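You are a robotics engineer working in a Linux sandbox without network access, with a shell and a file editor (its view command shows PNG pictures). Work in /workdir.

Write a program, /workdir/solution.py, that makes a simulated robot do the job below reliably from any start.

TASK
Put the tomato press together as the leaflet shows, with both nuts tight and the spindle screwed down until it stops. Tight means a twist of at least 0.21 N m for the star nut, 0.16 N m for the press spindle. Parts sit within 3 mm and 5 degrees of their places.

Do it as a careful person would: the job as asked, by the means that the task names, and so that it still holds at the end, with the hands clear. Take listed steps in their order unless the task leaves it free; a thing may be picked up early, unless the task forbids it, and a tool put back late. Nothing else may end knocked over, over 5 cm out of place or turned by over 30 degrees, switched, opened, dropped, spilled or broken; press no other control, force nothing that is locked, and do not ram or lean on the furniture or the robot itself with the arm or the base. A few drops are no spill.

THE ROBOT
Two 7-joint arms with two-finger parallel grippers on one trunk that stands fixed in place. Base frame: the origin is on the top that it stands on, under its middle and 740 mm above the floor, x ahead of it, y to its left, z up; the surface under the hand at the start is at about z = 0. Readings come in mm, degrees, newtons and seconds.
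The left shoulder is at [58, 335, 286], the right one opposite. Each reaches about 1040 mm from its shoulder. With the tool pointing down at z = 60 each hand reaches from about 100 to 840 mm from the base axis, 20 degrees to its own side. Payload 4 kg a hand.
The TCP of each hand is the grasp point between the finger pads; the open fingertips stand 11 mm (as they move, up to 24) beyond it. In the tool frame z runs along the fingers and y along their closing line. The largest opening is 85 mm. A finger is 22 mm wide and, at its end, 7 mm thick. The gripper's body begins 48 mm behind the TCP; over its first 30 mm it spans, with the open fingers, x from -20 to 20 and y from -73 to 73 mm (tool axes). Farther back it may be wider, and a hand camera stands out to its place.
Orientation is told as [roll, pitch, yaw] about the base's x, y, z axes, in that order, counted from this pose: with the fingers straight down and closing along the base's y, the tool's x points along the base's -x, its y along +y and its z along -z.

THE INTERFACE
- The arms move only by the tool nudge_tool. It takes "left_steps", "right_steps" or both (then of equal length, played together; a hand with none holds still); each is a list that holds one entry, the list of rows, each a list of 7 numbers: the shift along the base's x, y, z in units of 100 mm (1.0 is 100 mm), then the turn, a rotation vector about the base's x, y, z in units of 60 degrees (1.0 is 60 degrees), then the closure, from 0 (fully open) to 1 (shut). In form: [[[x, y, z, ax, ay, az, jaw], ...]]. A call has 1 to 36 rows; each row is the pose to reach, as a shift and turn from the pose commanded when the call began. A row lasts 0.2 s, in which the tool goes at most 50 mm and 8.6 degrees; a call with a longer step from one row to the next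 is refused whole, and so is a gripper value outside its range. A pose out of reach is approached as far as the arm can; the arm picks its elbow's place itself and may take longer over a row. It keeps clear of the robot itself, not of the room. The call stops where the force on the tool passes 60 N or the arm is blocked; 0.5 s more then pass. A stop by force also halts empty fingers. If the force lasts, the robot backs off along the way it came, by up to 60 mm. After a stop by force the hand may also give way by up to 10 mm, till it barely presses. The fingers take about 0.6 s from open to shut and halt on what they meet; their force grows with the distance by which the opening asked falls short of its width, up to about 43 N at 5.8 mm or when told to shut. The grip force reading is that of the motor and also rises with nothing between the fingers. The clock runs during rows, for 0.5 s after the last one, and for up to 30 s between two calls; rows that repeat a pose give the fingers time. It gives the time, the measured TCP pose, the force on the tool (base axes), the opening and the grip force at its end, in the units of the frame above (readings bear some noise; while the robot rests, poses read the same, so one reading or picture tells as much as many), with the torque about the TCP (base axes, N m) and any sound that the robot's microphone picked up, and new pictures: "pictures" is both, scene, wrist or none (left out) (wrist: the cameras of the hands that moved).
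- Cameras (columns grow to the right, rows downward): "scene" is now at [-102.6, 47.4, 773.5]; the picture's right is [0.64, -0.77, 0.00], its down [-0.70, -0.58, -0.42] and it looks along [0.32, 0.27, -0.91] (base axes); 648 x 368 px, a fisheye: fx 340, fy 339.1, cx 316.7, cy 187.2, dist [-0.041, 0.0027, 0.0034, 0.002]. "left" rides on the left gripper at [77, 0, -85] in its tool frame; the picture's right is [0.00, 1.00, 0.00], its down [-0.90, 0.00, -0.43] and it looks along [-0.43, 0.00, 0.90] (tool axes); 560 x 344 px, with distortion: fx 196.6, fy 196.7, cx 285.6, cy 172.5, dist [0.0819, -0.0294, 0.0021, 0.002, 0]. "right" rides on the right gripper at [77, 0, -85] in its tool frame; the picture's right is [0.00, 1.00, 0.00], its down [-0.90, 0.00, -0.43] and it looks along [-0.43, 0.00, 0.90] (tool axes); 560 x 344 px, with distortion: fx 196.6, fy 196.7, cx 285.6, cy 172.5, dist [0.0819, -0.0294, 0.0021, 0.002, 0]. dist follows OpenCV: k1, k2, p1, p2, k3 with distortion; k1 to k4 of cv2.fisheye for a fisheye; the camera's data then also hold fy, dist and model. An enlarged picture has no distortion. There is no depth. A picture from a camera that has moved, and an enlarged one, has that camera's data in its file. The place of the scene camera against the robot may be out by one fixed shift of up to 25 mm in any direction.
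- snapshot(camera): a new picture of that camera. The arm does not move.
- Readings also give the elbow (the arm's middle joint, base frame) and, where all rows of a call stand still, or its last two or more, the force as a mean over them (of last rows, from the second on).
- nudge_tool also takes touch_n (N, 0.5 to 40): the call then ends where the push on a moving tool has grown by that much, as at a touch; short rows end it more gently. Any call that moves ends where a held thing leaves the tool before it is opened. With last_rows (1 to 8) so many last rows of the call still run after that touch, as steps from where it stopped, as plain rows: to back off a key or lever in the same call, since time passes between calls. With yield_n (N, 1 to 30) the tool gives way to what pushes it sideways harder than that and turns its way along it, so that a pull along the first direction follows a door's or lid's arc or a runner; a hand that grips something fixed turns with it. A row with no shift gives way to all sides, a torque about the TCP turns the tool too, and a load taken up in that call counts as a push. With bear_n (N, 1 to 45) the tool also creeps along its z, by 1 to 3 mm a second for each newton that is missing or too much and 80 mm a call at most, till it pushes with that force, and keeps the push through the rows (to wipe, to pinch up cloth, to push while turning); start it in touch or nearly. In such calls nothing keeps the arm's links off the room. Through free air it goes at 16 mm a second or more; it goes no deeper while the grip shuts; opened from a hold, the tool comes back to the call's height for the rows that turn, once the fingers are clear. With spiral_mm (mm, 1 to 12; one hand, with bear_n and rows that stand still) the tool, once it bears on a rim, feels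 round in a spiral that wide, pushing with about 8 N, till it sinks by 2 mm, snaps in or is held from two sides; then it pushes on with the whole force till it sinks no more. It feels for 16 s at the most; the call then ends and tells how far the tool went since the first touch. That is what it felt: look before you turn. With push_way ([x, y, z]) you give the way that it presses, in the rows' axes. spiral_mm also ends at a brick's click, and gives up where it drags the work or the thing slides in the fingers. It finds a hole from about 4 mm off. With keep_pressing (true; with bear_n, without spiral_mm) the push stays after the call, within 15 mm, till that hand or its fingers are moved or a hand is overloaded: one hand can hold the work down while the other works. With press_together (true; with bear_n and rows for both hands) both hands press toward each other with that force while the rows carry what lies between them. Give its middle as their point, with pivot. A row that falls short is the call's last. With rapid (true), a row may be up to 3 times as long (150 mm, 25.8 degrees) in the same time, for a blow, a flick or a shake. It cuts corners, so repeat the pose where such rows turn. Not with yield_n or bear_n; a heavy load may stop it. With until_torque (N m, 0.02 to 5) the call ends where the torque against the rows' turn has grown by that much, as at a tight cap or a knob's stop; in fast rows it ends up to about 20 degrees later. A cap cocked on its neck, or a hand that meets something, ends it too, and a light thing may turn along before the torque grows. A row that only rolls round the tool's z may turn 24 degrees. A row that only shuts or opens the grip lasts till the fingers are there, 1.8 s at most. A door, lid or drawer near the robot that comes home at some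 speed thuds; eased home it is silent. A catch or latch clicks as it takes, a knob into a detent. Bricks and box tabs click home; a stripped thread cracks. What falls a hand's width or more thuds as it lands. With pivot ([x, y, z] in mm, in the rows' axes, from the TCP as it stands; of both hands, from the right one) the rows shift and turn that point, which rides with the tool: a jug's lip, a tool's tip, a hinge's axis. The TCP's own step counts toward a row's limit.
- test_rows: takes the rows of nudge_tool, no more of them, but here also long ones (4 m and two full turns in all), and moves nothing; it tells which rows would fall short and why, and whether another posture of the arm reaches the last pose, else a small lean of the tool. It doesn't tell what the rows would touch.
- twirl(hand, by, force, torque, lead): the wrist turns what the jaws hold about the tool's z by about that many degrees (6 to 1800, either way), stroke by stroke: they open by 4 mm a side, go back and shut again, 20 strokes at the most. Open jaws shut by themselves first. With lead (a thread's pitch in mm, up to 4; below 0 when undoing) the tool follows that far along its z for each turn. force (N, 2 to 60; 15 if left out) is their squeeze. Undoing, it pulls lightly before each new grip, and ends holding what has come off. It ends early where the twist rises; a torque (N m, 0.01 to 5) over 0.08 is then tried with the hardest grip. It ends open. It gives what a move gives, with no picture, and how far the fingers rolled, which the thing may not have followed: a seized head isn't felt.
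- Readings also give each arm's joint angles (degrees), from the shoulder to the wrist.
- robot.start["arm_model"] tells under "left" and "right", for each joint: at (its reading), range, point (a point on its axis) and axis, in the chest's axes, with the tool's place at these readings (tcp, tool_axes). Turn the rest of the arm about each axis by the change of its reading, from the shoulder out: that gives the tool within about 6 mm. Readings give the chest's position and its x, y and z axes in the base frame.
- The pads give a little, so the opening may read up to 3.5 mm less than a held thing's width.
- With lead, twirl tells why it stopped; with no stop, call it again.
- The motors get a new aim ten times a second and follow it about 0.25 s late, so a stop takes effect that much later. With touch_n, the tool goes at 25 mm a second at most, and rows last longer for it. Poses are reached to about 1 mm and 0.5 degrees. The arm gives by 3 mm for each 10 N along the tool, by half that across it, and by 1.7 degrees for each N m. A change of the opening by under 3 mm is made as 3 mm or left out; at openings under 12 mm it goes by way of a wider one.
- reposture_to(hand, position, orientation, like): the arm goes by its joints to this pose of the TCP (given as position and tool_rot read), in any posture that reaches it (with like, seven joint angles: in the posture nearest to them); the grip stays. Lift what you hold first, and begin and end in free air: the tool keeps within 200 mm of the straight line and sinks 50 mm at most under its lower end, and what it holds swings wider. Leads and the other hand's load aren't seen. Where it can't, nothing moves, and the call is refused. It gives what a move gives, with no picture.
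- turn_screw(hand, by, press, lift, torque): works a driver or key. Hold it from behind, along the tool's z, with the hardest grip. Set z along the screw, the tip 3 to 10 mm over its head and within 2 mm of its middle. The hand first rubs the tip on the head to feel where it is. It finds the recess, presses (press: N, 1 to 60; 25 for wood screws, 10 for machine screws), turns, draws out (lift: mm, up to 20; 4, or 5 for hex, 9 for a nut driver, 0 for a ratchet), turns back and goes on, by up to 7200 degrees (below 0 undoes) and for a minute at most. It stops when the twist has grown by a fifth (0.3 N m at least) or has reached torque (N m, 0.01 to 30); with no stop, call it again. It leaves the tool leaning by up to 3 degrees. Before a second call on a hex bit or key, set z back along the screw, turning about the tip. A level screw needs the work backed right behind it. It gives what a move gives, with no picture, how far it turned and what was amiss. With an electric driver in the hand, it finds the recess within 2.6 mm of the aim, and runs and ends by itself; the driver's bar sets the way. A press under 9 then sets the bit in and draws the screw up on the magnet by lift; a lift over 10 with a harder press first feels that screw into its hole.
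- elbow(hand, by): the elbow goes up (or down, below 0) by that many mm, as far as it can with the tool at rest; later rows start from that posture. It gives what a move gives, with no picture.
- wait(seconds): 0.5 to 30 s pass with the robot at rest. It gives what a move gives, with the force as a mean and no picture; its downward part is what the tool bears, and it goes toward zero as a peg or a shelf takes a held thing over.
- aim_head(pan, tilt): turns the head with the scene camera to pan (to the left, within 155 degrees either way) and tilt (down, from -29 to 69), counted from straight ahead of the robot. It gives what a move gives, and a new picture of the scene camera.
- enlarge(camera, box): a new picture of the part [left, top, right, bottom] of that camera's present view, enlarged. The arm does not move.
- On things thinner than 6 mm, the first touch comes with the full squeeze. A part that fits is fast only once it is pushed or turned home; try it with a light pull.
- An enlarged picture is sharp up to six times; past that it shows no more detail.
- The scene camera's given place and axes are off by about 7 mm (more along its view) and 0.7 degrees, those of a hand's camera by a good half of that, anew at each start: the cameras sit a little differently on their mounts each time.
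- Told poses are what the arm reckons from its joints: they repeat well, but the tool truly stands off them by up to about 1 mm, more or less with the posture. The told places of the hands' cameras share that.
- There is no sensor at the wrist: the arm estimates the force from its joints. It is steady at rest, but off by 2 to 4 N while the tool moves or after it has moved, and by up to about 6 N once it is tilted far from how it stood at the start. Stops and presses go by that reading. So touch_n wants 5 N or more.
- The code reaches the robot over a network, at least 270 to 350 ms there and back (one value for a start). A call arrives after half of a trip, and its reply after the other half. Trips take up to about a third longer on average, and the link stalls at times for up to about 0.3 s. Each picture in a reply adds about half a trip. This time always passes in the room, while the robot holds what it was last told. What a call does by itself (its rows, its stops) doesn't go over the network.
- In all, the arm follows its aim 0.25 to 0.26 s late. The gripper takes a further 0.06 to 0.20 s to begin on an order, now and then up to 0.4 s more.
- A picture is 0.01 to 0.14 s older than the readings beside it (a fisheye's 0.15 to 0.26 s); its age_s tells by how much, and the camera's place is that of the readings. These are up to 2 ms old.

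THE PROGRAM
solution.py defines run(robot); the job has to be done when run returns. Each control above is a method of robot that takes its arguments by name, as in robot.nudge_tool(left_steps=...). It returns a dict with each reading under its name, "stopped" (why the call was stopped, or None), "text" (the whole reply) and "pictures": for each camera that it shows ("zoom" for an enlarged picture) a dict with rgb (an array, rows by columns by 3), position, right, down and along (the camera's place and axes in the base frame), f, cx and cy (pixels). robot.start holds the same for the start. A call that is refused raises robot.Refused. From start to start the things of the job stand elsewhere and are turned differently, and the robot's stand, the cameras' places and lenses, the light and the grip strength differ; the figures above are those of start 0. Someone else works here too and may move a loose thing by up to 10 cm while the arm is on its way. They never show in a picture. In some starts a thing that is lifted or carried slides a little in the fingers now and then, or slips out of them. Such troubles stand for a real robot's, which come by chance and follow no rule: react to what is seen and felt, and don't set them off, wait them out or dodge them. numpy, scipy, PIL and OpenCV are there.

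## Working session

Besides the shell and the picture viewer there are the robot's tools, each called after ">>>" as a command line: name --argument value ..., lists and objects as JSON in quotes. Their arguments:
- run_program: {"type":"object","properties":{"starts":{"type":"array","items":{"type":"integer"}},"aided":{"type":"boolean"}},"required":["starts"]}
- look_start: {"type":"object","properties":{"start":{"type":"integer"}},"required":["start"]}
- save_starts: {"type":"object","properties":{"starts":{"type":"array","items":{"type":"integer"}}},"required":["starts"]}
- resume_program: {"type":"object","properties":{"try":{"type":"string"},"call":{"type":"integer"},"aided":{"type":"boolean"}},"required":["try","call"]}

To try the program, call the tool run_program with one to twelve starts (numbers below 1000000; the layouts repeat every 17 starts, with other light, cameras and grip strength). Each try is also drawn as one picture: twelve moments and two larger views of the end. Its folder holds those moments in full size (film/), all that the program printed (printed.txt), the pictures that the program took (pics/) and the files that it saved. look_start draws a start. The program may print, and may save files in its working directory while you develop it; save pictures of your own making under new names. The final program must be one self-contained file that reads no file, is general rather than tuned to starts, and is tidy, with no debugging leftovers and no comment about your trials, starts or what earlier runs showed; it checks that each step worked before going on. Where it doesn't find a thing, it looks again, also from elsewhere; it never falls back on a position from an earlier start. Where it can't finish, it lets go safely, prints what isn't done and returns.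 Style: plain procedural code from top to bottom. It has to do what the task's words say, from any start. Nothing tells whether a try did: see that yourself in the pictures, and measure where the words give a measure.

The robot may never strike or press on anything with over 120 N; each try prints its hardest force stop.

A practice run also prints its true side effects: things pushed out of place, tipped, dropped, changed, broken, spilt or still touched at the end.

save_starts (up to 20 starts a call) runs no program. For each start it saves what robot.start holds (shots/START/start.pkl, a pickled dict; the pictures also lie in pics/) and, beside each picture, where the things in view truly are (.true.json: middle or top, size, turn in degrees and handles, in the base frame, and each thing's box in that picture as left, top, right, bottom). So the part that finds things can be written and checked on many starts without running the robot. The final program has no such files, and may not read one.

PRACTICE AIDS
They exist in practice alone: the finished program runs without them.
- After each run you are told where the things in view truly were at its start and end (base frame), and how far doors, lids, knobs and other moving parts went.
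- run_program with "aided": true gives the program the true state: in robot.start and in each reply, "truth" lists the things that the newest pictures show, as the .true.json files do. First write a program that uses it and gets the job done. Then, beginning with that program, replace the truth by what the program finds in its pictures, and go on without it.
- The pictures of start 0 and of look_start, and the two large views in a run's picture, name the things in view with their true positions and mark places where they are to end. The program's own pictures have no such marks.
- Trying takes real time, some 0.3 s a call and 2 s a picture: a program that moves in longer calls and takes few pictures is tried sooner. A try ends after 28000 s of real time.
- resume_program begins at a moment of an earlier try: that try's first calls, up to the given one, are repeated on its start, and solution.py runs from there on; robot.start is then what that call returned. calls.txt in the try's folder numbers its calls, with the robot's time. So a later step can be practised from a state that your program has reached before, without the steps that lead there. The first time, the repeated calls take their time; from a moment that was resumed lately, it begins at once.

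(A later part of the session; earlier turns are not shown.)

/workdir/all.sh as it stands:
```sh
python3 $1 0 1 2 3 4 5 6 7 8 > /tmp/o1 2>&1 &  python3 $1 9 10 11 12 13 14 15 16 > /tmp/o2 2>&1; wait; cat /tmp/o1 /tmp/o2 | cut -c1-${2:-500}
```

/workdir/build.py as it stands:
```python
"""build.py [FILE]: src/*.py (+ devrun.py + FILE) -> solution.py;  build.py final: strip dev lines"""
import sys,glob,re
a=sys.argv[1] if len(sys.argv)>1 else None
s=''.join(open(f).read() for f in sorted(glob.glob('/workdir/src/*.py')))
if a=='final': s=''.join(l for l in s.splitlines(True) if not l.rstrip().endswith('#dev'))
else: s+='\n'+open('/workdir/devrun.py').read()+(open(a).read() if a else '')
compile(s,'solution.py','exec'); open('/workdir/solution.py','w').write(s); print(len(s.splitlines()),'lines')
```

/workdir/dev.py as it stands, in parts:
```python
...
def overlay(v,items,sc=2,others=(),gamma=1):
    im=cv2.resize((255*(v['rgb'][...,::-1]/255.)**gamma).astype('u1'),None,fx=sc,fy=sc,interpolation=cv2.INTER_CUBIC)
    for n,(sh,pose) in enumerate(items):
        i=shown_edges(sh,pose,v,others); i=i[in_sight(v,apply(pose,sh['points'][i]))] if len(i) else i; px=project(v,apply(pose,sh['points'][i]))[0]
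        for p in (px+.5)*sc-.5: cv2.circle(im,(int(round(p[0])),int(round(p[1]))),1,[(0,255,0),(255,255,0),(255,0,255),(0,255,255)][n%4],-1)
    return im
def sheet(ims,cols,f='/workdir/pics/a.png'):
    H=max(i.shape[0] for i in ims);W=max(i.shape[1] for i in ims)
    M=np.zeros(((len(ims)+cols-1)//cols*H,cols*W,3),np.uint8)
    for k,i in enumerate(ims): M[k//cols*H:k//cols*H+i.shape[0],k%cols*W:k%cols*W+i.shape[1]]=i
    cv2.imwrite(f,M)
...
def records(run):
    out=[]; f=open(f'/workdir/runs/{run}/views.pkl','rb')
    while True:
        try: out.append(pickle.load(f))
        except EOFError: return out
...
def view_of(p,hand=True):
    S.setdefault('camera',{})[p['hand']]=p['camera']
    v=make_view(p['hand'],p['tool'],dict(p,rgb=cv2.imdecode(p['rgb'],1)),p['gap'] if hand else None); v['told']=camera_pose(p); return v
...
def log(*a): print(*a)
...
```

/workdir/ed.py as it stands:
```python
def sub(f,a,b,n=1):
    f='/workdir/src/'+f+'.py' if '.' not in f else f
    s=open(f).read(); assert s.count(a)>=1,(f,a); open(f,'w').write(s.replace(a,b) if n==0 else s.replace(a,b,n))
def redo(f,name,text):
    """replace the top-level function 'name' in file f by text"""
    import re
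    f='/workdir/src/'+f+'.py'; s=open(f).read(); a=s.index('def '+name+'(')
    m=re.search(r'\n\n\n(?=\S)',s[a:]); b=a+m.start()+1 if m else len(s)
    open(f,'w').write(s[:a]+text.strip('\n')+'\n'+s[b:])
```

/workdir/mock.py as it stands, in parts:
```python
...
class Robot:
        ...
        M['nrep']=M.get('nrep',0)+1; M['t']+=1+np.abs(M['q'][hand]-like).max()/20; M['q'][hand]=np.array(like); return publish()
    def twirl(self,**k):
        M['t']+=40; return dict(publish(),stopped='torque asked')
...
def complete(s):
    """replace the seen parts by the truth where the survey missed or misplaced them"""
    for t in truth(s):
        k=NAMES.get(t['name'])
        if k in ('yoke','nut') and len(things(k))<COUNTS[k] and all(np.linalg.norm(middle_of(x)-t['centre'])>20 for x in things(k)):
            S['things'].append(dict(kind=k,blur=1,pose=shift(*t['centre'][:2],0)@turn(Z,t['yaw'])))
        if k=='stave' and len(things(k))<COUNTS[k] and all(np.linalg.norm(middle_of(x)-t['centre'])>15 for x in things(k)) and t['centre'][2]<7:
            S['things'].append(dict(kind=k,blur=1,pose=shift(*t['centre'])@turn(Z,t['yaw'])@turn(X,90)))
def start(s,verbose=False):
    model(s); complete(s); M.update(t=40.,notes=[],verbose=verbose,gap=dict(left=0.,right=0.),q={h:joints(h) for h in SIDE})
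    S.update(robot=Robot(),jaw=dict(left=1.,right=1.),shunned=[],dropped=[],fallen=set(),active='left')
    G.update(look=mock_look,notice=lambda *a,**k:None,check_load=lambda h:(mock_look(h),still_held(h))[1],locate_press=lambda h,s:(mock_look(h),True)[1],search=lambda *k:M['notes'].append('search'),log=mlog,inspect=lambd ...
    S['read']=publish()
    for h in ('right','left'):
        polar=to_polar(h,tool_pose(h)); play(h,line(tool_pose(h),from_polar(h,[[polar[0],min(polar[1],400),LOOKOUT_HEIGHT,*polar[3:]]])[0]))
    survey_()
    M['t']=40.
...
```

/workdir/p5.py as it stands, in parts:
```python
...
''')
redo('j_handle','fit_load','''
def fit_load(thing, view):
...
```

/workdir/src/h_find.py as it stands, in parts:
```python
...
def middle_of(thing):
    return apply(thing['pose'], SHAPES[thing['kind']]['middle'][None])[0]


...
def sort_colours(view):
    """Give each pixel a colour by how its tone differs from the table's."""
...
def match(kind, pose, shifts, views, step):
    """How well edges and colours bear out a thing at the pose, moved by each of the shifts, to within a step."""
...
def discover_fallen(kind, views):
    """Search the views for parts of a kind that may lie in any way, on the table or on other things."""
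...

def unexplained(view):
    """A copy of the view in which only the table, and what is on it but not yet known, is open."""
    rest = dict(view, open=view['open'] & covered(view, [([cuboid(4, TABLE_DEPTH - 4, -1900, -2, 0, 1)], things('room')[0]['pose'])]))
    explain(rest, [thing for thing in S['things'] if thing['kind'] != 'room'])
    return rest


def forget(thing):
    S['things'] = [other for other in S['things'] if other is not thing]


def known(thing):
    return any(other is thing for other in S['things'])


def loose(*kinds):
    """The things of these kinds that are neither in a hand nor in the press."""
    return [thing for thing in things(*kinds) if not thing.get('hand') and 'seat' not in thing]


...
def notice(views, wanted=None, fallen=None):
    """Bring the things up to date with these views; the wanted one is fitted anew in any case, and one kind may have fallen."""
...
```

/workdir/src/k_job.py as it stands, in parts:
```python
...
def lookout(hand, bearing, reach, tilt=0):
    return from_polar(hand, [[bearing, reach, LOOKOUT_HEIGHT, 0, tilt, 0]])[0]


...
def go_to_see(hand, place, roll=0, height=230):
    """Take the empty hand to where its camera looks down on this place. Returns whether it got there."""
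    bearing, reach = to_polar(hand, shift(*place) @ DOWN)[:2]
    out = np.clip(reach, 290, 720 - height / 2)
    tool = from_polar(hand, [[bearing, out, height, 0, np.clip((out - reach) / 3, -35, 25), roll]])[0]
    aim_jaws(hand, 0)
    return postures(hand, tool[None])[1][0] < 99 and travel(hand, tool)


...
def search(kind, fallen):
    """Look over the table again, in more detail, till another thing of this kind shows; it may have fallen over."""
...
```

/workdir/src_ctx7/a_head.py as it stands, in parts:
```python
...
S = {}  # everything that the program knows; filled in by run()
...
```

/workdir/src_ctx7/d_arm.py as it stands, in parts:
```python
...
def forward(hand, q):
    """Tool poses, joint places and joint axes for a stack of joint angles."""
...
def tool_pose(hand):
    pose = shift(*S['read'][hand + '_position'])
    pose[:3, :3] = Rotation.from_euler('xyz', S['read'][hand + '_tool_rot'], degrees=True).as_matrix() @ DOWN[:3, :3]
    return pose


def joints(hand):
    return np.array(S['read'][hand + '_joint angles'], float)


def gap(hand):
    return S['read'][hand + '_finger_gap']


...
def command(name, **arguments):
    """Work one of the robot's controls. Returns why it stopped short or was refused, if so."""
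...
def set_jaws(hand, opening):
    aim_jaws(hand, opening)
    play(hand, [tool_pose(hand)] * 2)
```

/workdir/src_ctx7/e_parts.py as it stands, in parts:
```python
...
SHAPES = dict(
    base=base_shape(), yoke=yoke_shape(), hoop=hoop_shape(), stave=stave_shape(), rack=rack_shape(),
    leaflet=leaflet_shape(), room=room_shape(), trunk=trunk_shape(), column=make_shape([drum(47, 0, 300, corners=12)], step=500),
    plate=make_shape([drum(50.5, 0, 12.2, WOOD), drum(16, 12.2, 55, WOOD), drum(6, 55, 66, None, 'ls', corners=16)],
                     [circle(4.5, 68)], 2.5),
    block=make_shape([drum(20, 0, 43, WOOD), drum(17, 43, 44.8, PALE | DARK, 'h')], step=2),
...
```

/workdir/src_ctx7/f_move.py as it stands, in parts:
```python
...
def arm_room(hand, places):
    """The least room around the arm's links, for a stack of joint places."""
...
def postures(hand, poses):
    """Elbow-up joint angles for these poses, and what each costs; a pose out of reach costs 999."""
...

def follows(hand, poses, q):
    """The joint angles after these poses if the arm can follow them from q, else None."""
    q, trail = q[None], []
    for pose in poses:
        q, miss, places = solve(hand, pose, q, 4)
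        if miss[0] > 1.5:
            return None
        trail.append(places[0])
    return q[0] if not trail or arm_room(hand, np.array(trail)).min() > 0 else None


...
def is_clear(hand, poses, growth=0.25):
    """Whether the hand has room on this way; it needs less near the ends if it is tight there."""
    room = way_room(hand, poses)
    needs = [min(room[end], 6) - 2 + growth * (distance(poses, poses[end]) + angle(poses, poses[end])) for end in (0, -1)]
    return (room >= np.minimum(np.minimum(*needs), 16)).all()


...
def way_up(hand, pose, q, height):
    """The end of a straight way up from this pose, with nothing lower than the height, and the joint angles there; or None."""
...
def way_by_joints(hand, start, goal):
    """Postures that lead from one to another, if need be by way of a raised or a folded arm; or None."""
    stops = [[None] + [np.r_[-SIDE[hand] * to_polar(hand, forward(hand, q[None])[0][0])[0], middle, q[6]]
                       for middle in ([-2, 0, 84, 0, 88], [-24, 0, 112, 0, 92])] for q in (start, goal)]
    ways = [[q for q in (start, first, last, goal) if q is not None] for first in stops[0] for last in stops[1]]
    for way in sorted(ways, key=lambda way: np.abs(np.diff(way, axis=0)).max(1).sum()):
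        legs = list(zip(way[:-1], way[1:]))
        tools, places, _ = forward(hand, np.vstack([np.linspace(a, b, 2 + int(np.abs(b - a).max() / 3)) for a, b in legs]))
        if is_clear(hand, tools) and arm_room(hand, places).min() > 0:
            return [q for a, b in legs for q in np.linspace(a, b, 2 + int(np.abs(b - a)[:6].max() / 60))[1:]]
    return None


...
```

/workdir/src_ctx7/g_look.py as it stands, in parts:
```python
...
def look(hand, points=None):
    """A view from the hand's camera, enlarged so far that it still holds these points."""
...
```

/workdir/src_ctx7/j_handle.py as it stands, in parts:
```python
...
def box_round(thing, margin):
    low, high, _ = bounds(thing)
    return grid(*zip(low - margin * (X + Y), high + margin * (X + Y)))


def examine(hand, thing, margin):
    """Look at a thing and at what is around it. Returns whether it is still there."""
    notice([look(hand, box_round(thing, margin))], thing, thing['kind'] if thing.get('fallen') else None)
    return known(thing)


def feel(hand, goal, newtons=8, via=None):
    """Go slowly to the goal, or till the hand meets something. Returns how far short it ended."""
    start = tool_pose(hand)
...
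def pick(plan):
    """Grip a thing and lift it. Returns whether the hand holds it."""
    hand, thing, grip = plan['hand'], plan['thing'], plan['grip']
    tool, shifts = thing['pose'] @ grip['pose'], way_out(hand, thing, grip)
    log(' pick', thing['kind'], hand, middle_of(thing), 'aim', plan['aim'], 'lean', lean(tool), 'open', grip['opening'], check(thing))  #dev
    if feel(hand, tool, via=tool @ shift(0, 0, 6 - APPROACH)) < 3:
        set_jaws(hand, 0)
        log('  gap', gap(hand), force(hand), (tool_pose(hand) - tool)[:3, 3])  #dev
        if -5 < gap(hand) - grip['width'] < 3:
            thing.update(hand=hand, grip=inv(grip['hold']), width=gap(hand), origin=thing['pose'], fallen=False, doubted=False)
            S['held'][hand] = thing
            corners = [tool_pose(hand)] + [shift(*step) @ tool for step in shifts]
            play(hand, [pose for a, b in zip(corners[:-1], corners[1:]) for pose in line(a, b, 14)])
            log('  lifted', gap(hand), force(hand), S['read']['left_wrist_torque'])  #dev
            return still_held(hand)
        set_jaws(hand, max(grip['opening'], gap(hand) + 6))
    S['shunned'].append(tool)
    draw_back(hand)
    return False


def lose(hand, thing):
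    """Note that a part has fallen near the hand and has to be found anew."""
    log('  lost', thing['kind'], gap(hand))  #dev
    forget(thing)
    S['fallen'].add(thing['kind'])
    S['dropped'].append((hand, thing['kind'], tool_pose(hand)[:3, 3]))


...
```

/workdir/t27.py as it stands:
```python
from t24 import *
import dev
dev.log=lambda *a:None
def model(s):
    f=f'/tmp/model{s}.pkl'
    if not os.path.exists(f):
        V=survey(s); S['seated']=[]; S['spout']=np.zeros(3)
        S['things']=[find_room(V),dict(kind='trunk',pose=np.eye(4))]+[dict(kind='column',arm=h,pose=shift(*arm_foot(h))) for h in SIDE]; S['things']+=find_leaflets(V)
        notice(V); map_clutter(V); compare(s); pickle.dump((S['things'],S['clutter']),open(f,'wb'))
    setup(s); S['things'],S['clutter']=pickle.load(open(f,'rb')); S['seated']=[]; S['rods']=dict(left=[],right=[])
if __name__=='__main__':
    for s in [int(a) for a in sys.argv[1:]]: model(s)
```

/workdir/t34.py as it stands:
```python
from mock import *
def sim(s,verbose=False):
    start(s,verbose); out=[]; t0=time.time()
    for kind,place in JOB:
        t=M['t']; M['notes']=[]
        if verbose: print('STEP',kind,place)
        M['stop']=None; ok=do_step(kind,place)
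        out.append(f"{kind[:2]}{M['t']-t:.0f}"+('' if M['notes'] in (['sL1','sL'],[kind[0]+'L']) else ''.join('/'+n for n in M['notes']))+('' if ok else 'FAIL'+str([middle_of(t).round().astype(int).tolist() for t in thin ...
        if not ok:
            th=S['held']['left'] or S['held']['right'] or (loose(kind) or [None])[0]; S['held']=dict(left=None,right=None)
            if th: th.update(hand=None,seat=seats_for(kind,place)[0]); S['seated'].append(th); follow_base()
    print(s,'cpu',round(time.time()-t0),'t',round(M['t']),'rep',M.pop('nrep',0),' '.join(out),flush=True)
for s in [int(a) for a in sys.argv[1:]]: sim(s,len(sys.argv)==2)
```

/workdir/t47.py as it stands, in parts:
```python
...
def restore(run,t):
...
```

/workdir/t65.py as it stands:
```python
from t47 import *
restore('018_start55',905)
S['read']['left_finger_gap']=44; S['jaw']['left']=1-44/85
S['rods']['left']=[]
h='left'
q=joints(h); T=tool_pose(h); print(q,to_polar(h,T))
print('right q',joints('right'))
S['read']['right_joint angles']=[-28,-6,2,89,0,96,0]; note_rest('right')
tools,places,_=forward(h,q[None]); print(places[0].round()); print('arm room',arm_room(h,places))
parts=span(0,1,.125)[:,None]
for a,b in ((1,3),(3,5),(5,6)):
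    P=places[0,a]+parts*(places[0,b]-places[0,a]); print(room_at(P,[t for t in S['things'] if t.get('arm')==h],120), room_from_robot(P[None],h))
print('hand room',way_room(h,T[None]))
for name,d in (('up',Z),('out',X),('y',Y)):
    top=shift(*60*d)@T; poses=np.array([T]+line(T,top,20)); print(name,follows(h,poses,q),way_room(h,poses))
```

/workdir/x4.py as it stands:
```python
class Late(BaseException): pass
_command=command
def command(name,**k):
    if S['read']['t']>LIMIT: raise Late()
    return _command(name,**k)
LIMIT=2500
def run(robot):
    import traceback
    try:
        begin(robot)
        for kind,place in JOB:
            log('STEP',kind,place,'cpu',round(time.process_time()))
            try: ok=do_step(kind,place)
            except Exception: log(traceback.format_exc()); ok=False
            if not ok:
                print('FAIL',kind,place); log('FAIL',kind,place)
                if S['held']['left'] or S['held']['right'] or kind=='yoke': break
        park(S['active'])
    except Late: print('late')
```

```bash
cd /workdir && awk '$1>=814 && $1<=910' runs/018_start58/log.txt | grep -v "task\|by joints" | cut -c1-130 | head -70; cat t40.py; python3 t40.py 018_start58 820 824 842 846 859 905
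```

```text
814     pic 138 inspect
814   sits [1.4 2.7 2.7] 1.1 support 0.91 
814 STEP stave 8 cpu 55
820     pic 139 examine
820    fit stave [661.3 534.4   5. ] tilt 90.0 blur 1.22 support 0.13 shown 0.94 own 0.35 bare 0.47
820    gone stave [658.9 536.5  13.8] shown 0.94 own 0.35 bare 0.47
820    fit rack [575.3 556.1  13. ] tilt 0.0 blur 1.12 support 0.94 shown 0.88 own 0.90 bare 0.00
820    fit stave [633.2 562.3  50. ] tilt 0.0 blur 49.84 support 0.49 shown 0.00 own 0.00 bare 0.00
820    fit stave [642.1 542.3  50. ] tilt 0.0 blur 5.51 support 0.64 shown 0.42 own 1.00 bare 0.00
820    new stave score 0.23
822     pic 140 examine
822    fit stave [642.  542.1  50. ] tilt 0.0 blur 6.50 support 0.24 shown 0.42 own 0.40 bare 0.40
824     pic 141 examine
824    fit stave [641.6 542.9  50. ] tilt 0.0 blur 2.71 support 0.24 shown 0.42 own 0.40 bare 0.60
824  pick stave left [642.1 542.3  50. ] aim None lean 0.0 open 21 
828   feel  [-0.3 -0.   0.1] [-1.4  0.2  0.9]
829   gap 0.0 [-1.5  0.2  0.9] [-0.2 -0.   0.4]
842     pic 142 examine
842    fit stave [642.  543.3  50. ] tilt 0.0 blur 1.31 support 0.44 shown 1.00 own 0.00 bare 0.33
842    gone stave [642.1 542.3  50. ] shown 1.00 own 0.00 bare 0.17
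842    fit stave [648.2 545.3  50. ] tilt 0.0 blur 1.31 support 0.56 shown 1.00 own 1.00 bare 0.00
842    new stave score 0.38
844     pic 143 examine
844    fit stave [649.9 545.1  50. ] tilt 0.0 blur 1.32 support 0.56 shown 1.00 own 1.00 bare 0.00
846     pic 144 examine
846    fit stave [650.7 545.1  50. ] tilt 0.0 blur 0.56 support 0.63 shown 1.00 own 1.00 bare 0.00
846  pick stave left [650.7 545.1  50. ] aim None lean 0.0 open 21 
850   feel  [ 0.7  0.1 -0.1] [-1.   0.4 -0.4]
852   gap 0.0 [-0.9  0.5 -0.3] [ 0.7  0.  -0.3]
856     pic 145 examine
856    fit stave [651.8 544.9  50. ] tilt 0.0 blur 1.14 support 0.46 shown 1.00 own 1.00 bare 0.00
859     pic 146 examine
859    fit stave [652.1 544.9  50. ] tilt 0.0 blur 0.59 support 0.58 shown 1.00 own 1.00 bare 0.00
859  pick stave left [652.1 544.9  50. ] aim None lean 15.0 open 21 
862   feel  [-0.8  0.1  0.5] [-1.2  0.   0.4]
863   gap 0.0 [-1.2  0.   0.4] [-0.6  0.2  0.7]
873     pic 147 examine
875     pic 148 examine
875  pick stave left [652.1 544.9  50. ] aim None lean 15.0 open 21 
878   feel  [-0.3 -0.6  0. ] [-0.4 -1.   0.2]
880   gap 0.0 [-0.4 -0.9  0.2] [-0.2 -0.7  0.1]
884     pic 149 examine
884    fit stave [650.5 544.1  50. ] tilt 0.0 blur 5.70 support 0.22 shown 0.42 own 1.00 bare 0.00
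884    fit nut [516.6 219.6  11. ] tilt 0.0 blur 1.69 support 0.94 shown 1.00 own 0.25 bare 0.06
887     pic 150 examine
887    fit stave [652.5 544.5  50. ] tilt 0.0 blur 2.90 support 0.27 shown 0.42 own 1.00 bare 0.00
887    fit rack [575.1 556.8  13. ] tilt 0.0 blur 3.48 support 0.97 shown 0.35 own 0.65 bare 0.00
887  pick stave left [652.1 544.9  50. ] aim None lean 15.0 open 21 
890   feel  [ 0.2 -0.2 -0.4] [-0.4  0.6  0.9]
892   gap 0.0 [-0.4  0.6  0.8] [ 0.1 -0.2 -0.4]
905     pic 151 examine
905    fit stave [651.2 546.5  50. ] tilt 0.0 blur 1.57 support 0.32 shown 1.00 own 1.00 bare 0.00
905    gone stave [652.1 544.9  50. ] shown 1.00 own 1.00 bare 0.00
905    fit stave [662.6 528.7  50. ] tilt 0.0 blur 1.55 support 0.34 shown 1.00 own 1.00 bare 0.00
905    fit stave [656.9 537.6  50. ] tilt 0.0 blur 1.56 support 0.34 shown 1.00 own 1.00 bare 0.00
905    fit stave [641.4 562.   50. ] tilt 0.0 blur 1.59 support 0.33 shown 1.00 own 1.00 bare 0.00
905    fit stave [630.8 582.7  50. ] tilt 0.0 blur 2.34 support 0.37 shown 0.83 own 1.00 bare 0.00
905    new stave score 0.31
908     pic 152 examine
908    fit stave [628.  585.8  50. ] tilt 0.0 blur 2.27 support 0.29 shown 0.83 own 1.00 bare 0.00
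908    gone stave [630.8 582.7  50. ] shown 0.83 own 1.00 bare 0.00
908    fit rack [575.2 557.3  13. ] tilt 0.0 blur 2.37 support 0.89 shown 0.77 own 0.92 bare 0.00
908    fit stave [655.2 539.8  50. ] tilt 0.0 blur 1110650.70 support 0.44 shown 0.00 own 0.00 bare 0.00
908    fit stave [649.1 549.6  50. ] tilt 0.0 blur 1121725.99 support 0.44 shown 0.00 own 0.00 bare 0.00
908    fit stave [622.9 583.3  50. ] tilt 0.0 blur 2.27 support 0.35 shown 0.83 own 1.00 bare 0.00
908    fit stave [661.2 525.6  50. ] tilt 0.0 blur 1095010.76 support 0.33 shown 0.00 own 0.00 bare 0.00
908    fit stave [638.4 574.9  50. ] tilt 0.0 blur 1.56 support 0.24 shown 0.83 own 1.00 bare 0.00
908    fit stave [623.3 588.3   5. ] tilt 90.0 blur 315.06 support 0.48 shown 0.07 own 1.00 bare 0.00
908    fit stave [637.9 569.6  16.8] tilt 90.8 blur 1314724.62 support 0.45 shown 0.00 own 0.00 bare 0.00
908    fit stave [631.2 565.7   5. ] tilt 90.0 blur 1.45 support 0.57 shown 0.00 own 0.00 bare 0.00
from dev import *
# t40.py run t1 t2 ...: pictures nearest in time (first of that time, optional tag after ':'), overlay of the model before the fit
R=records(sys.argv[1]); ims=[]
for a in sys.argv[2:]:
    t,_,tag=a.partition(':')
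    i=min((i for i in range(len(R)) if R[i]['tag'].startswith(tag)),key=lambda i:abs(R[i]['t']-float(t))); p=R[i]; v=view_of(p)
    im=overlay(v,[(SHAPES[t['kind']],t['pose']) for t in p['things'] if t['kind'] in COUNTS and not os.environ.get('RAW')],1.6)
    cv2.putText(im,'%d t%.0f %s'%(i,p['t'],p['tag']),(5,15),0,.5,(255,255,255)); ims.append(im)
sheet(ims,2)
```

View /workdir/pics/a.png

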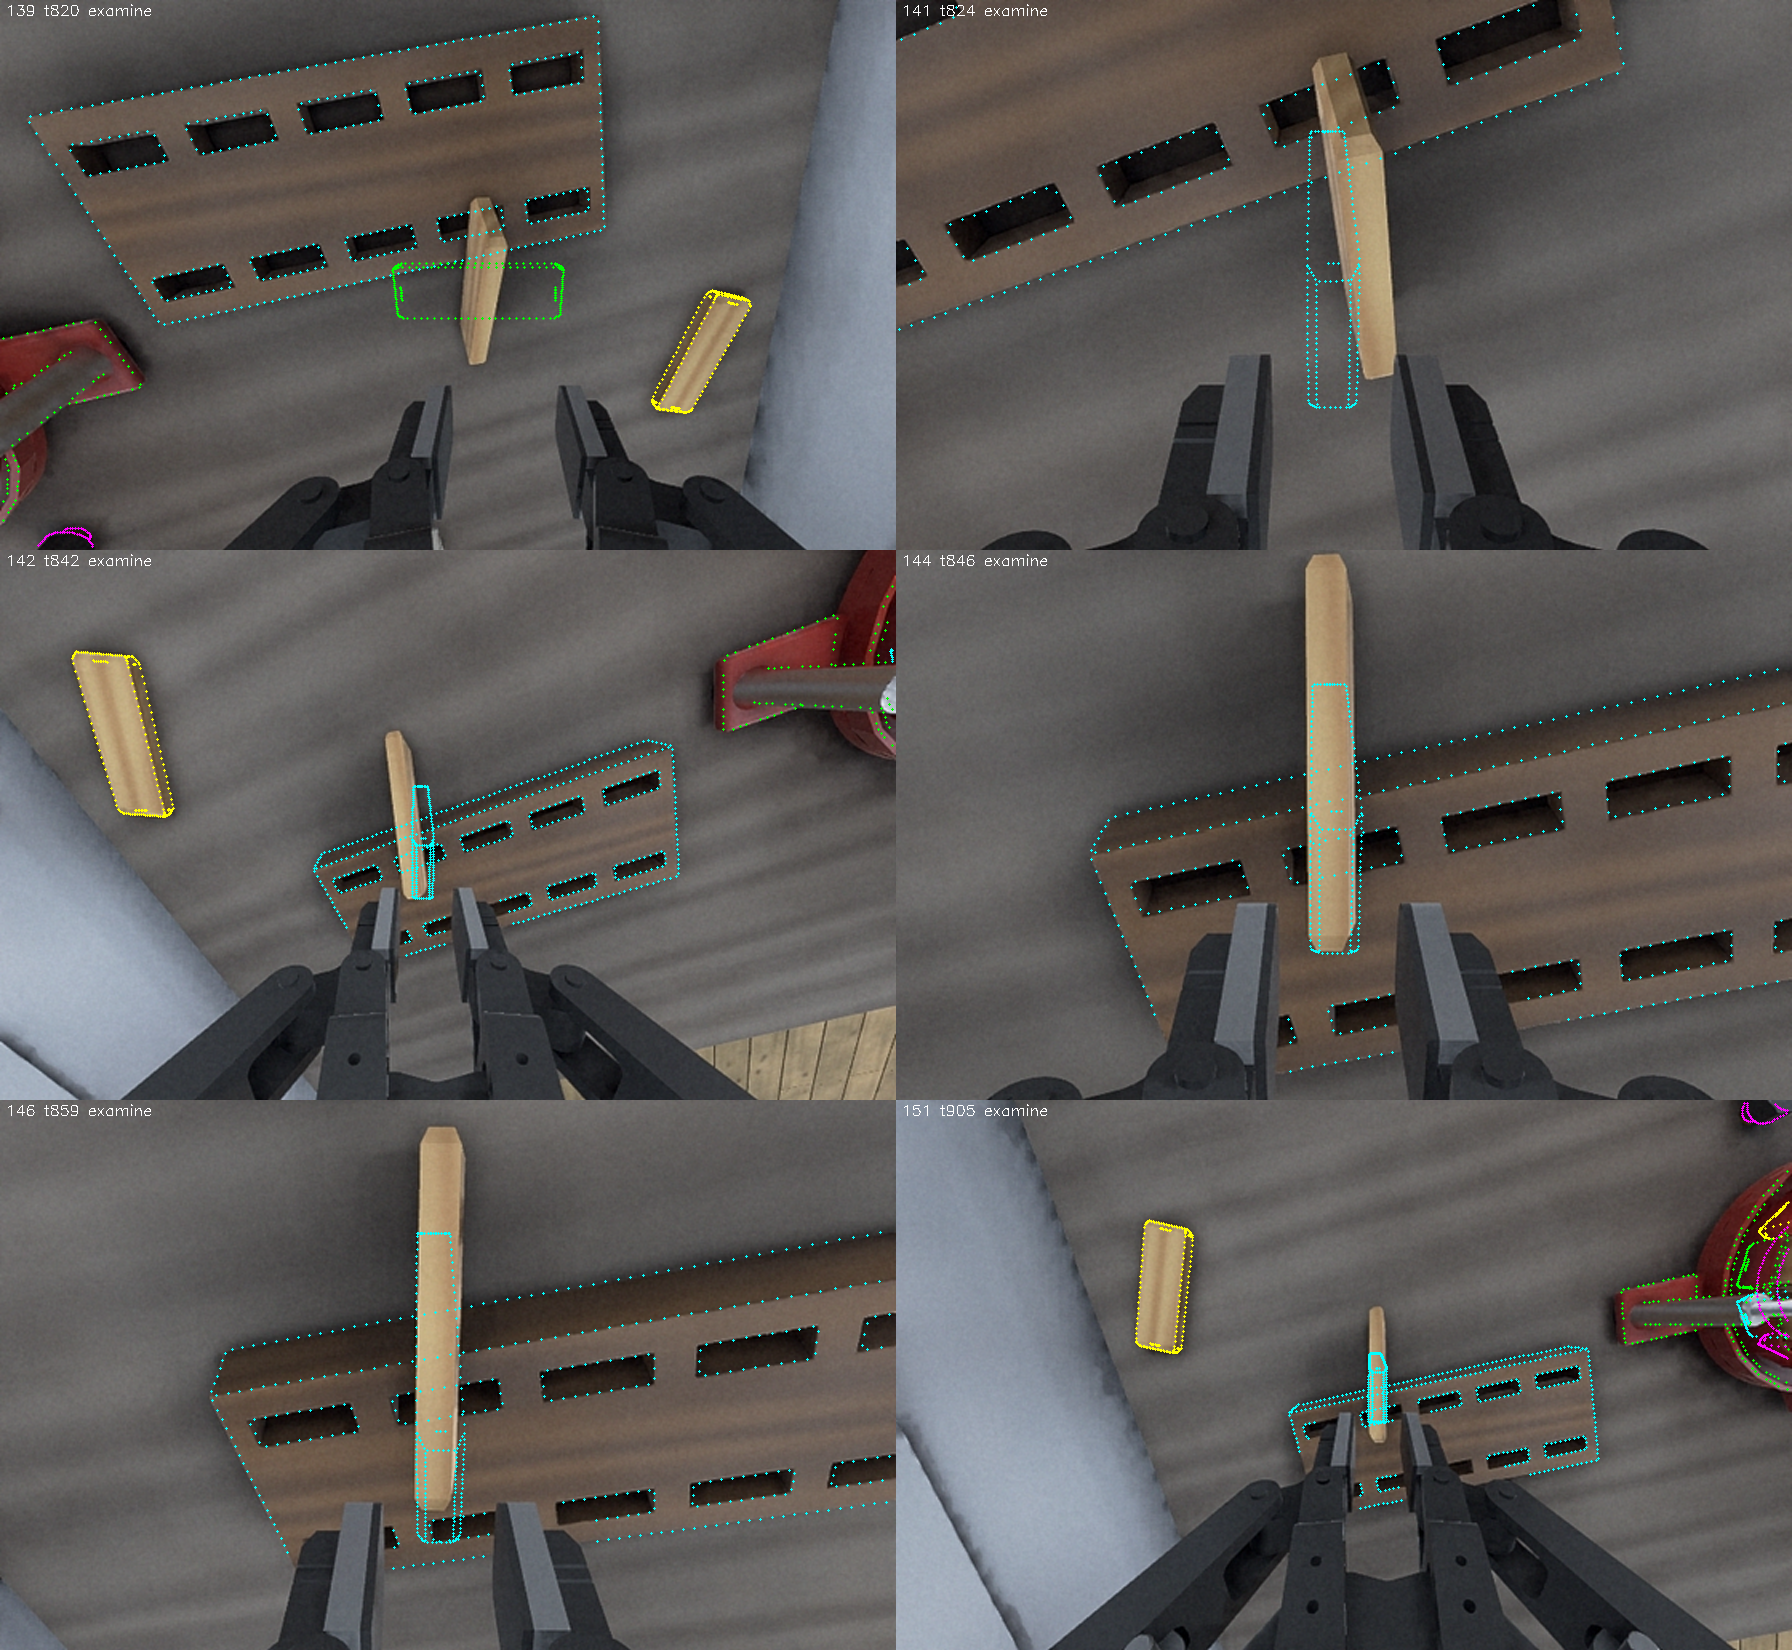

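```bash
cd /workdir && cat > t66.py <<'EOF'
from t47 import *
import dev
def mlog(*a):
    if 'fallen' in a[0]: print('   ',*[np.round(x,2) if isinstance(x,(float,np.ndarray)) else x for x in a])
dev.log=mlog; dev.check=lambda t:''
ims=[]
for t in (820.5,824.5,842.5,846.5):
    p=restore('018_start58',t); v=view_of(p); sort_colours(v)
    for th in loose('stave'):
        if np.linalg.norm(middle_of(th)[:2]-[650,540])<60: forget(th)
    t0=time.time(); discover_fallen('stave',[v]); print(t,'cpu',round(time.time()-t0,1))
    ims.append(overlay(v,[(SHAPES[t['kind']],t['pose']) for t in loose('stave')],1.2))
sheet(ims,2)
EOF
python3 t66.py; cat > t67.py <<'EOF'
import glob,re,numpy as np
rows=[]
for f in sorted(glob.glob('runs/01[78]_*/log.txt')):
    L=open(f).read().splitlines()
    for i,l in enumerate(L):
        m=re.match(r'\d+  pick (\w+) \w+ \[(.*?)\]',l)
        if not m: continue
        c=np.array(m[2].split(),float); sup=[]
        for k in range(i-1,max(i-25,0),-1):
            if ' pick ' in L[k] or 'task' in L[k]: break
            n=re.search(r'fit %s \[(.*?)\] tilt (\S+) blur (\S+) support (\S+) shown (\S+) own (\S+)'%m[1],L[k])
            if n and np.linalg.norm(np.array(n[1].split(),float)-c)<12: sup.append((float(n[4]),float(n[3]),float(n[6])))
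        ok=any('lifted' in x for x in L[i:i+4])
        rows.append((m[1],ok,sup[0][0] if sup else -1,max([s[0] for s in sup],default=-1),f[5:16],l.split()[0],sup))
for k in ('stave','plate','block','hoop','yoke','nut','spindle'):
    r=[x for x in rows if x[0]==k and x[1]]
    print(k,len(r),'last',np.percentile([x[2] for x in r],[0,2,5,10,50]),'best',np.percentile([x[3] for x in r],[0,2,5,10,50]))
for x in rows:
    if not x[1] or x[0]=='stave' and x[2]<.72: print(x)
EOF
python3 t67.py
```

```text
       fallen stave [652.47 540.93  35.73] 63.71 0.92 0.43 
820.5 cpu 6.9
       fallen stave [652.   541.25  34.99] 63.49 0.94 0.45 
824.5 cpu 6.1
       fallen stave [651.87 541.68  35.03] 63.12 0.73 0.30 
842.5 cpu 5.9
       fallen stave [660.12 529.4   55.2 ] 73.33 0.92 0.52 
846.5 cpu 5.8
stave 268 last [-1.    -1.    -0.531  0.82   0.93 ] best [-1.     -1.     -0.5275  0.83    0.93  ]
plate 15 last [0.77  0.77  0.77  0.778 0.83 ] best [0.77   0.7756 0.784  0.798  0.84  ]
block 15 last [0.94  0.94  0.94  0.944 0.97 ] best [0.95  0.95  0.95  0.954 0.97 ]
hoop 16 last [0.62  0.638 0.665 0.69  0.86 ] best [0.71   0.743  0.7925 0.865  0.93  ]
yoke 17 last [0.77  0.77  0.77  0.788 0.86 ] best [0.77 0.77 0.77 0.8  0.88]
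nut 31 last [0.79  0.79  0.795 0.81  0.88 ] best [0.79  0.826 0.855 0.86  0.91 ]
spindle 24 last [0.51   0.5192 0.53   0.533  0.575 ] best [0.51   0.5238 0.5445 0.573  0.67  ]
('stave', True, 0.57, 0.61, '017_start34', '731', [(0.57, 0.44, 1.0), (0.61, 1.16, 1.0)])
('stave', False, 0.43, 0.43, '017_start34', '1048', [(0.43, 19.0, 1.0)])
('stave', False, 0.47, 0.47, '017_start34', '1480', [(0.47, 9.43, 1.0)])
('stave', True, -1, -1, '017_start36', '656', [])
('stave', True, -1, -1, '017_start36', '784', [])
('stave', True, -1, -1, '017_start42', '680', [])
('stave', True, -1, -1, '017_start42', '796', [])
('stave', True, -1, -1, '017_start44', '269', [])
('stave', True, -1, -1, '017_start44', '364', [])
('stave', True, -1, -1, '017_start44', '447', [])
('stave', True, 0.69, 0.83, '017_start48', '797', [(0.69, 1.36, 1.0), (0.83, 1.29, 1.0)])
('stave', True, -1, -1, '017_start50', '498', [])
('stave', False, 0.94, 0.94, '017_start50', '753', [(0.94, 0.85, 1.0), (0.81, 2.14, 1.0)])
('stave', True, -1, -1, '017_start50', '860', [])
('stave', True, -1, -1, '018_start54', '754', [])
('stave', False, 0.89, 0.89, '018_start55', '584', [(0.89, 0.56, 0.83), (0.81, 1.3, 0.83)])
('stave', True, 0.68, 0.87, '018_start56', '654', [(0.68, 0.66, 1.0), (0.87, 1.1, 1.0)])
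('stave', True, -1, -1, '018_start56', '758', [])
('stave', True, -1, -1, '018_start56', '823', [])
('stave', True, -1, -1, '018_start58', '588', [])
('stave', False, 0.24, 0.24, '018_start58', '824', [(0.24, 2.71, 0.4), (0.24, 6.5, 0.4)])
('stave', False, 0.63, 0.63, '018_start58', '846', [(0.63, 0.56, 1.0), (0.56, 1.32, 1.0)])
('stave', False, 0.58, 0.58, '018_start58', '859', [(0.58, 0.59, 1.0), (0.46, 1.14, 1.0)])
('stave', False, -1, -1, '018_start58', '875', [])
('stave', False, 0.27, 0.27, '018_start58', '887', [(0.27, 2.9, 1.0), (0.22, 5.7, 1.0)])
('stave', True, 0.34, 0.35, '018_start58', '1026', [(0.34, 2.58, 0.5), (0.35, 4.25, 0.17)])
('stave', True, -1, -1, '018_start64', '375', [])
```

View /workdir/pics/a.png

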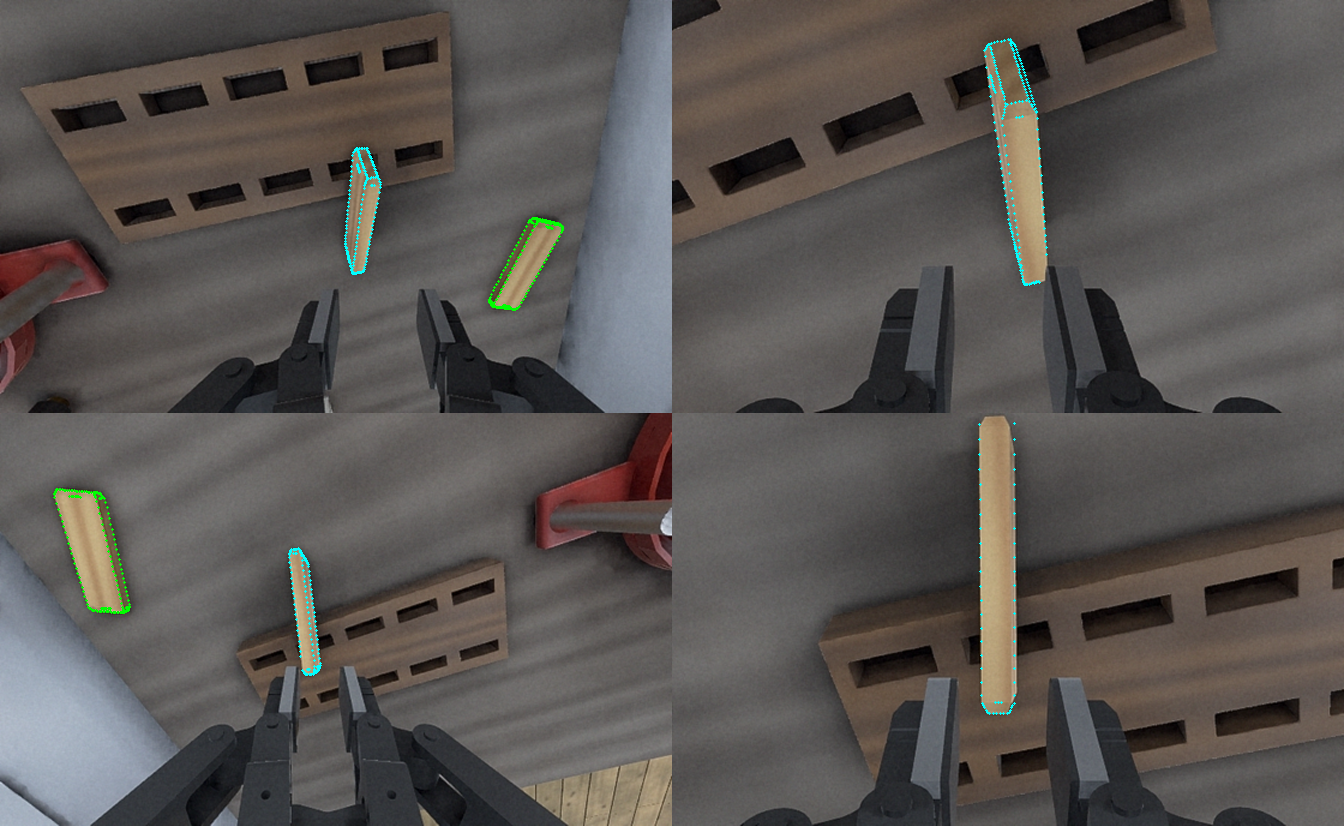

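```bash
cd /workdir && cat > /tmp/e.py <<'EOF'
from ed import *
redo('j_handle', 'examine', '''def examine(hand, thing, margin):
    """Look at a thing and at what is around it. Returns whether it is still there."""
    view = look(hand, box_round(thing, margin))
    notice([view], thing, thing['kind'] if thing.get('fallen') else None)
    if known(thing) and thing['kind'] == 'stave' and thing['support'] < 0.7:
        try_propped(thing, view)
    return known(thing)
''')
sub('h_find', 'def unexplained(view):', '''def try_propped(thing, view):
    """Replace a part that fits badly by one that is propped up near by, if that fits much better."""
    before = list(S['things'])
    forget(thing)
    discover_fallen(thing['kind'], [view])
    if not any(new['support'] > thing['support'] + 0.15 and np.linalg.norm(middle_of(new) - middle_of(thing)) < 60
               for new in S['things'][len(before) - 1:]):
        S['things'] = before


def unexplained(view):''')
sub('j_handle', """        set_jaws(hand, max(grip['opening'], gap(hand) + 6))
""", """        if gap(hand) < 2.5:
            lose(hand, thing)
        set_jaws(hand, max(grip['opening'], gap(hand) + 6))
""")
sub('f_move', '''def follows(hand, poses, q):
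    """The joint angles after these poses if the arm can follow them from q, else None."""
    q, trail = q[None], []
''', '''def links_are_clear(hand, places):
    """Whether the arm's links have room all through these postures; they need less if they start with little."""
    room = arm_room(hand, places)
    return room.min() > min(room[0] - 8, 0)


def follows(hand, poses, q):
    """The joint angles after these poses if the arm can follow them from q, else None."""
    q, trail = q[None], [forward(hand, q[None])[1][0]]
''')
sub('f_move', "return q[0] if not trail or arm_room(hand, np.array(trail)).min() > 0 else None", "return q[0] if links_are_clear(hand, np.array(trail)) else None")
sub('f_move', "if is_clear(hand, tools) and arm_room(hand, places).min() > 0:", "if is_clear(hand, tools) and links_are_clear(hand, places):")
sub('f_move', '''Returns whether it got there."""
    start = tool_pose(hand)
    like =''', '''Returns whether it got there."""
    if arm_room(hand, forward(hand, joints(hand)[None])[1])[0] < 0:
        command('elbow', hand=hand, by=60)
        log('  elbow', joints(hand), arm_room(hand, forward(hand, joints(hand)[None])[1]), S['read']['text'][:150])  #dev
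    start = tool_pose(hand)
    like =''')
EOF
PYTHONPATH=/workdir python3 /tmp/e.py; cat >> t65.py <<'EOF'
print('way up',way_up(h,T,q,128)); like=postures(h,lookout(h,60,330)[None])[0][0]
print(way_by_joints(h,q,like))
for n,p in enumerate(records('018_start55')):
    if 860<p['t']<900: S['rods']['right']=[]; print(p['t'],p['q']['left'],arm_room(h,forward(h,np.array(p['q']['left'])[None])[1]),postures(h,p['tool'][None]))
EOF
python3 t65.py | tail -12; sed -n '640,656p' runs/018_start55/log.txt | cut -c1-200
```

```text
y [ 101.71   49.71   31.09  105.05   24.26   67.7  -139.19] [18. 18. 18. 18.]
way up (array([[  0.35,   0.76,   0.54, 294.76],
       [  0.41,  -0.65,   0.64,  15.38],
       [  0.84,  -0.01,  -0.54, 149.44],
       [  0.  ,   0.  ,   0.  ,   1.  ]]), array([ 100.39,   52.3 ,   30.14,   92.17,   22.54,   77.02, -135.02]))
[array([ 46.66,  36.67,  19.8 ,  88.71,  14.74,  82.49, -90.46]), array([ -6.88,  19.53,   9.8 ,  85.12,   7.38,  89.28, -45.13]), array([-60.42,   2.4 ,  -0.2 ,  81.53,   0.01,  96.08,   0.21])]
864.2 [ 22.7  11.1  18.7 128.7  -8.1  56.   -7.5] [30.] (array([[  4.89,  11.17,  -1.83, 128.14,  -4.31,  55.47, -12.91]]), array([0.44]))
867.3 [ -4.5  45.7  24.1  79.9 -27.7  91.1 -12. ] [30.] (array([[-20.55,  44.56,  -4.88,  79.1 , -12.81,  85.73, -26.31]]), array([0.]))
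869.6 [ -4.6  53.7  23.6  83.9 -31.4  80.3  -7.6] [30.] (array([[-20.55,  52.37,  -4.83,  83.15, -12.79,  73.72, -23.82]]), array([0.]))
882.5 [  98.2   41.3   34.3   99.6   28.7   75.5 -130.6] [0.66] (array([[  86.31,   38.36,   15.35,   99.12,   36.95,   81.41, -140.03]]), array([0.]))
882.5 [  98.2   41.3   34.3   99.6   28.7   75.5 -130.6] [0.66] (array([[  86.31,   38.36,   15.35,   99.12,   36.95,   81.41, -140.03]]), array([0.]))
887.2 [  96.4   53.8   31.5  101.6   25.2   64.1 -137.5] [-4.42] (array([[  87.94,   51.25,   17.89,  101.23,   34.26,   68.93, -146.64]]), array([0.]))
842   feel  [ 0.2 -0.4 -0.4] [ 0.1 -0.5 -1. ]
843   gap 10.0 [ 0.5 -0.1 -1.3] [ 0.2 -0.2 -0.2]
845   lifted 10.0 [ 1.1  0.5 -0.3] [-0.04, 0.12, -0.12]
850     pic 129 check_load
850   load stave [ 0.2  0.  -0.1] [0.  0.1 0.1] support 0.97 
850     pic 130 locate_press
850   base [ 0.5  0.  -0.6] [0.  0.  0.1] -0.6 support 0.89 
857   feel  [-0.4  0.   0. ] [-0.4 -1.4 -0.8]
857     pic 131 check_load
857   load stave [ 0.1  0.  -0.1] [ 0.  -0.1  0.2] support 0.75 
857     pic 132 locate_press
857   base [-0.1 -0.2 -0.5] [-0.  0. -0.] -0.5 support 0.86 
861   feel stopped in row 7  [0.5 0.1 6.7] [2.1 0.  0. ]
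861   seat height [0.4 0.7]
864     pic 133 inspect
864   sits [0.2 0.1 0.8] 0.3 support 0.95 
864 STEP stave 7 cpu 78
```

```bash
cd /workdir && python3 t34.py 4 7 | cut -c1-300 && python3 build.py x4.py
```

```text
2397 lines
Traceback (most recent call last):
  File "/workdir/t34.py", line 13, in <module>
    for s in [int(a) for a in sys.argv[1:]]: sim(s,len(sys.argv)==2)
                                             ~~~^^^^^^^^^^^^^^^^^^^^
  File "/workdir/t34.py", line 7, in sim
    M['stop']=None; ok=do_step(kind,place)
                       ~~~~~~~^^^^^^^^^^^^
  File "/workdir/src/k_job.py", line 201, in do_step
    if carry_out(plan):
       ~~~~~~~~~^^^^^^
  File "/workdir/src/k_job.py", line 163, in carry_out
    plan = approach(plan)
  File "/workdir/src/j_handle.py", line 42, in approach
    if not examine(hand, thing, margin):
           ~~~~~~~^^^^^^^^^^^^^^^^^^^^^
  File "/workdir/src/j_handle.py", line 14, in examine
    if known(thing) and thing['kind'] == 'stave' and thing['support'] < 0.7:
                                                     ~~~~~^^^^^^^^^^^
KeyError: 'support'
```

```bash
cd /workdir && sed -i "s/dict(kind=k,blur=1,/dict(kind=k,blur=1,support=1,/g; s/^    def twirl(self,\*\*k):/    def elbow(self,**k):\n        M['notes'].append('elbow'); return publish()\n    def twirl(self,**k):/; s/    model(s); complete(s); M.update/    model(s); complete(s); [t.update(support=1) for t in S['things']]; M.update/" mock.py && sh all.sh t34.py 330 | grep -v "^[0-9]* cpu [0-9]* t 1[0-3]" ; cat /tmp/o1 /tmp/o2 | grep -c cpu; cat /tmp/o1 /tmp/o2 | grep "FAIL\|elbow\|short" | cut -c1-400
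```

```text
17
14 cpu 18 t 1136 rep 23 pl30 bl28 st65 st55 st59 st83/sL2/sL1/sL st64 st79/sL2/sL1/sL st77/sL2/sL1/sL st77/sL2/sL1/sL st61 st80/drag/sL1/sL ho50/hL1/hL yo27 nu114 nu0/search/searchFAIL[] sp147
```

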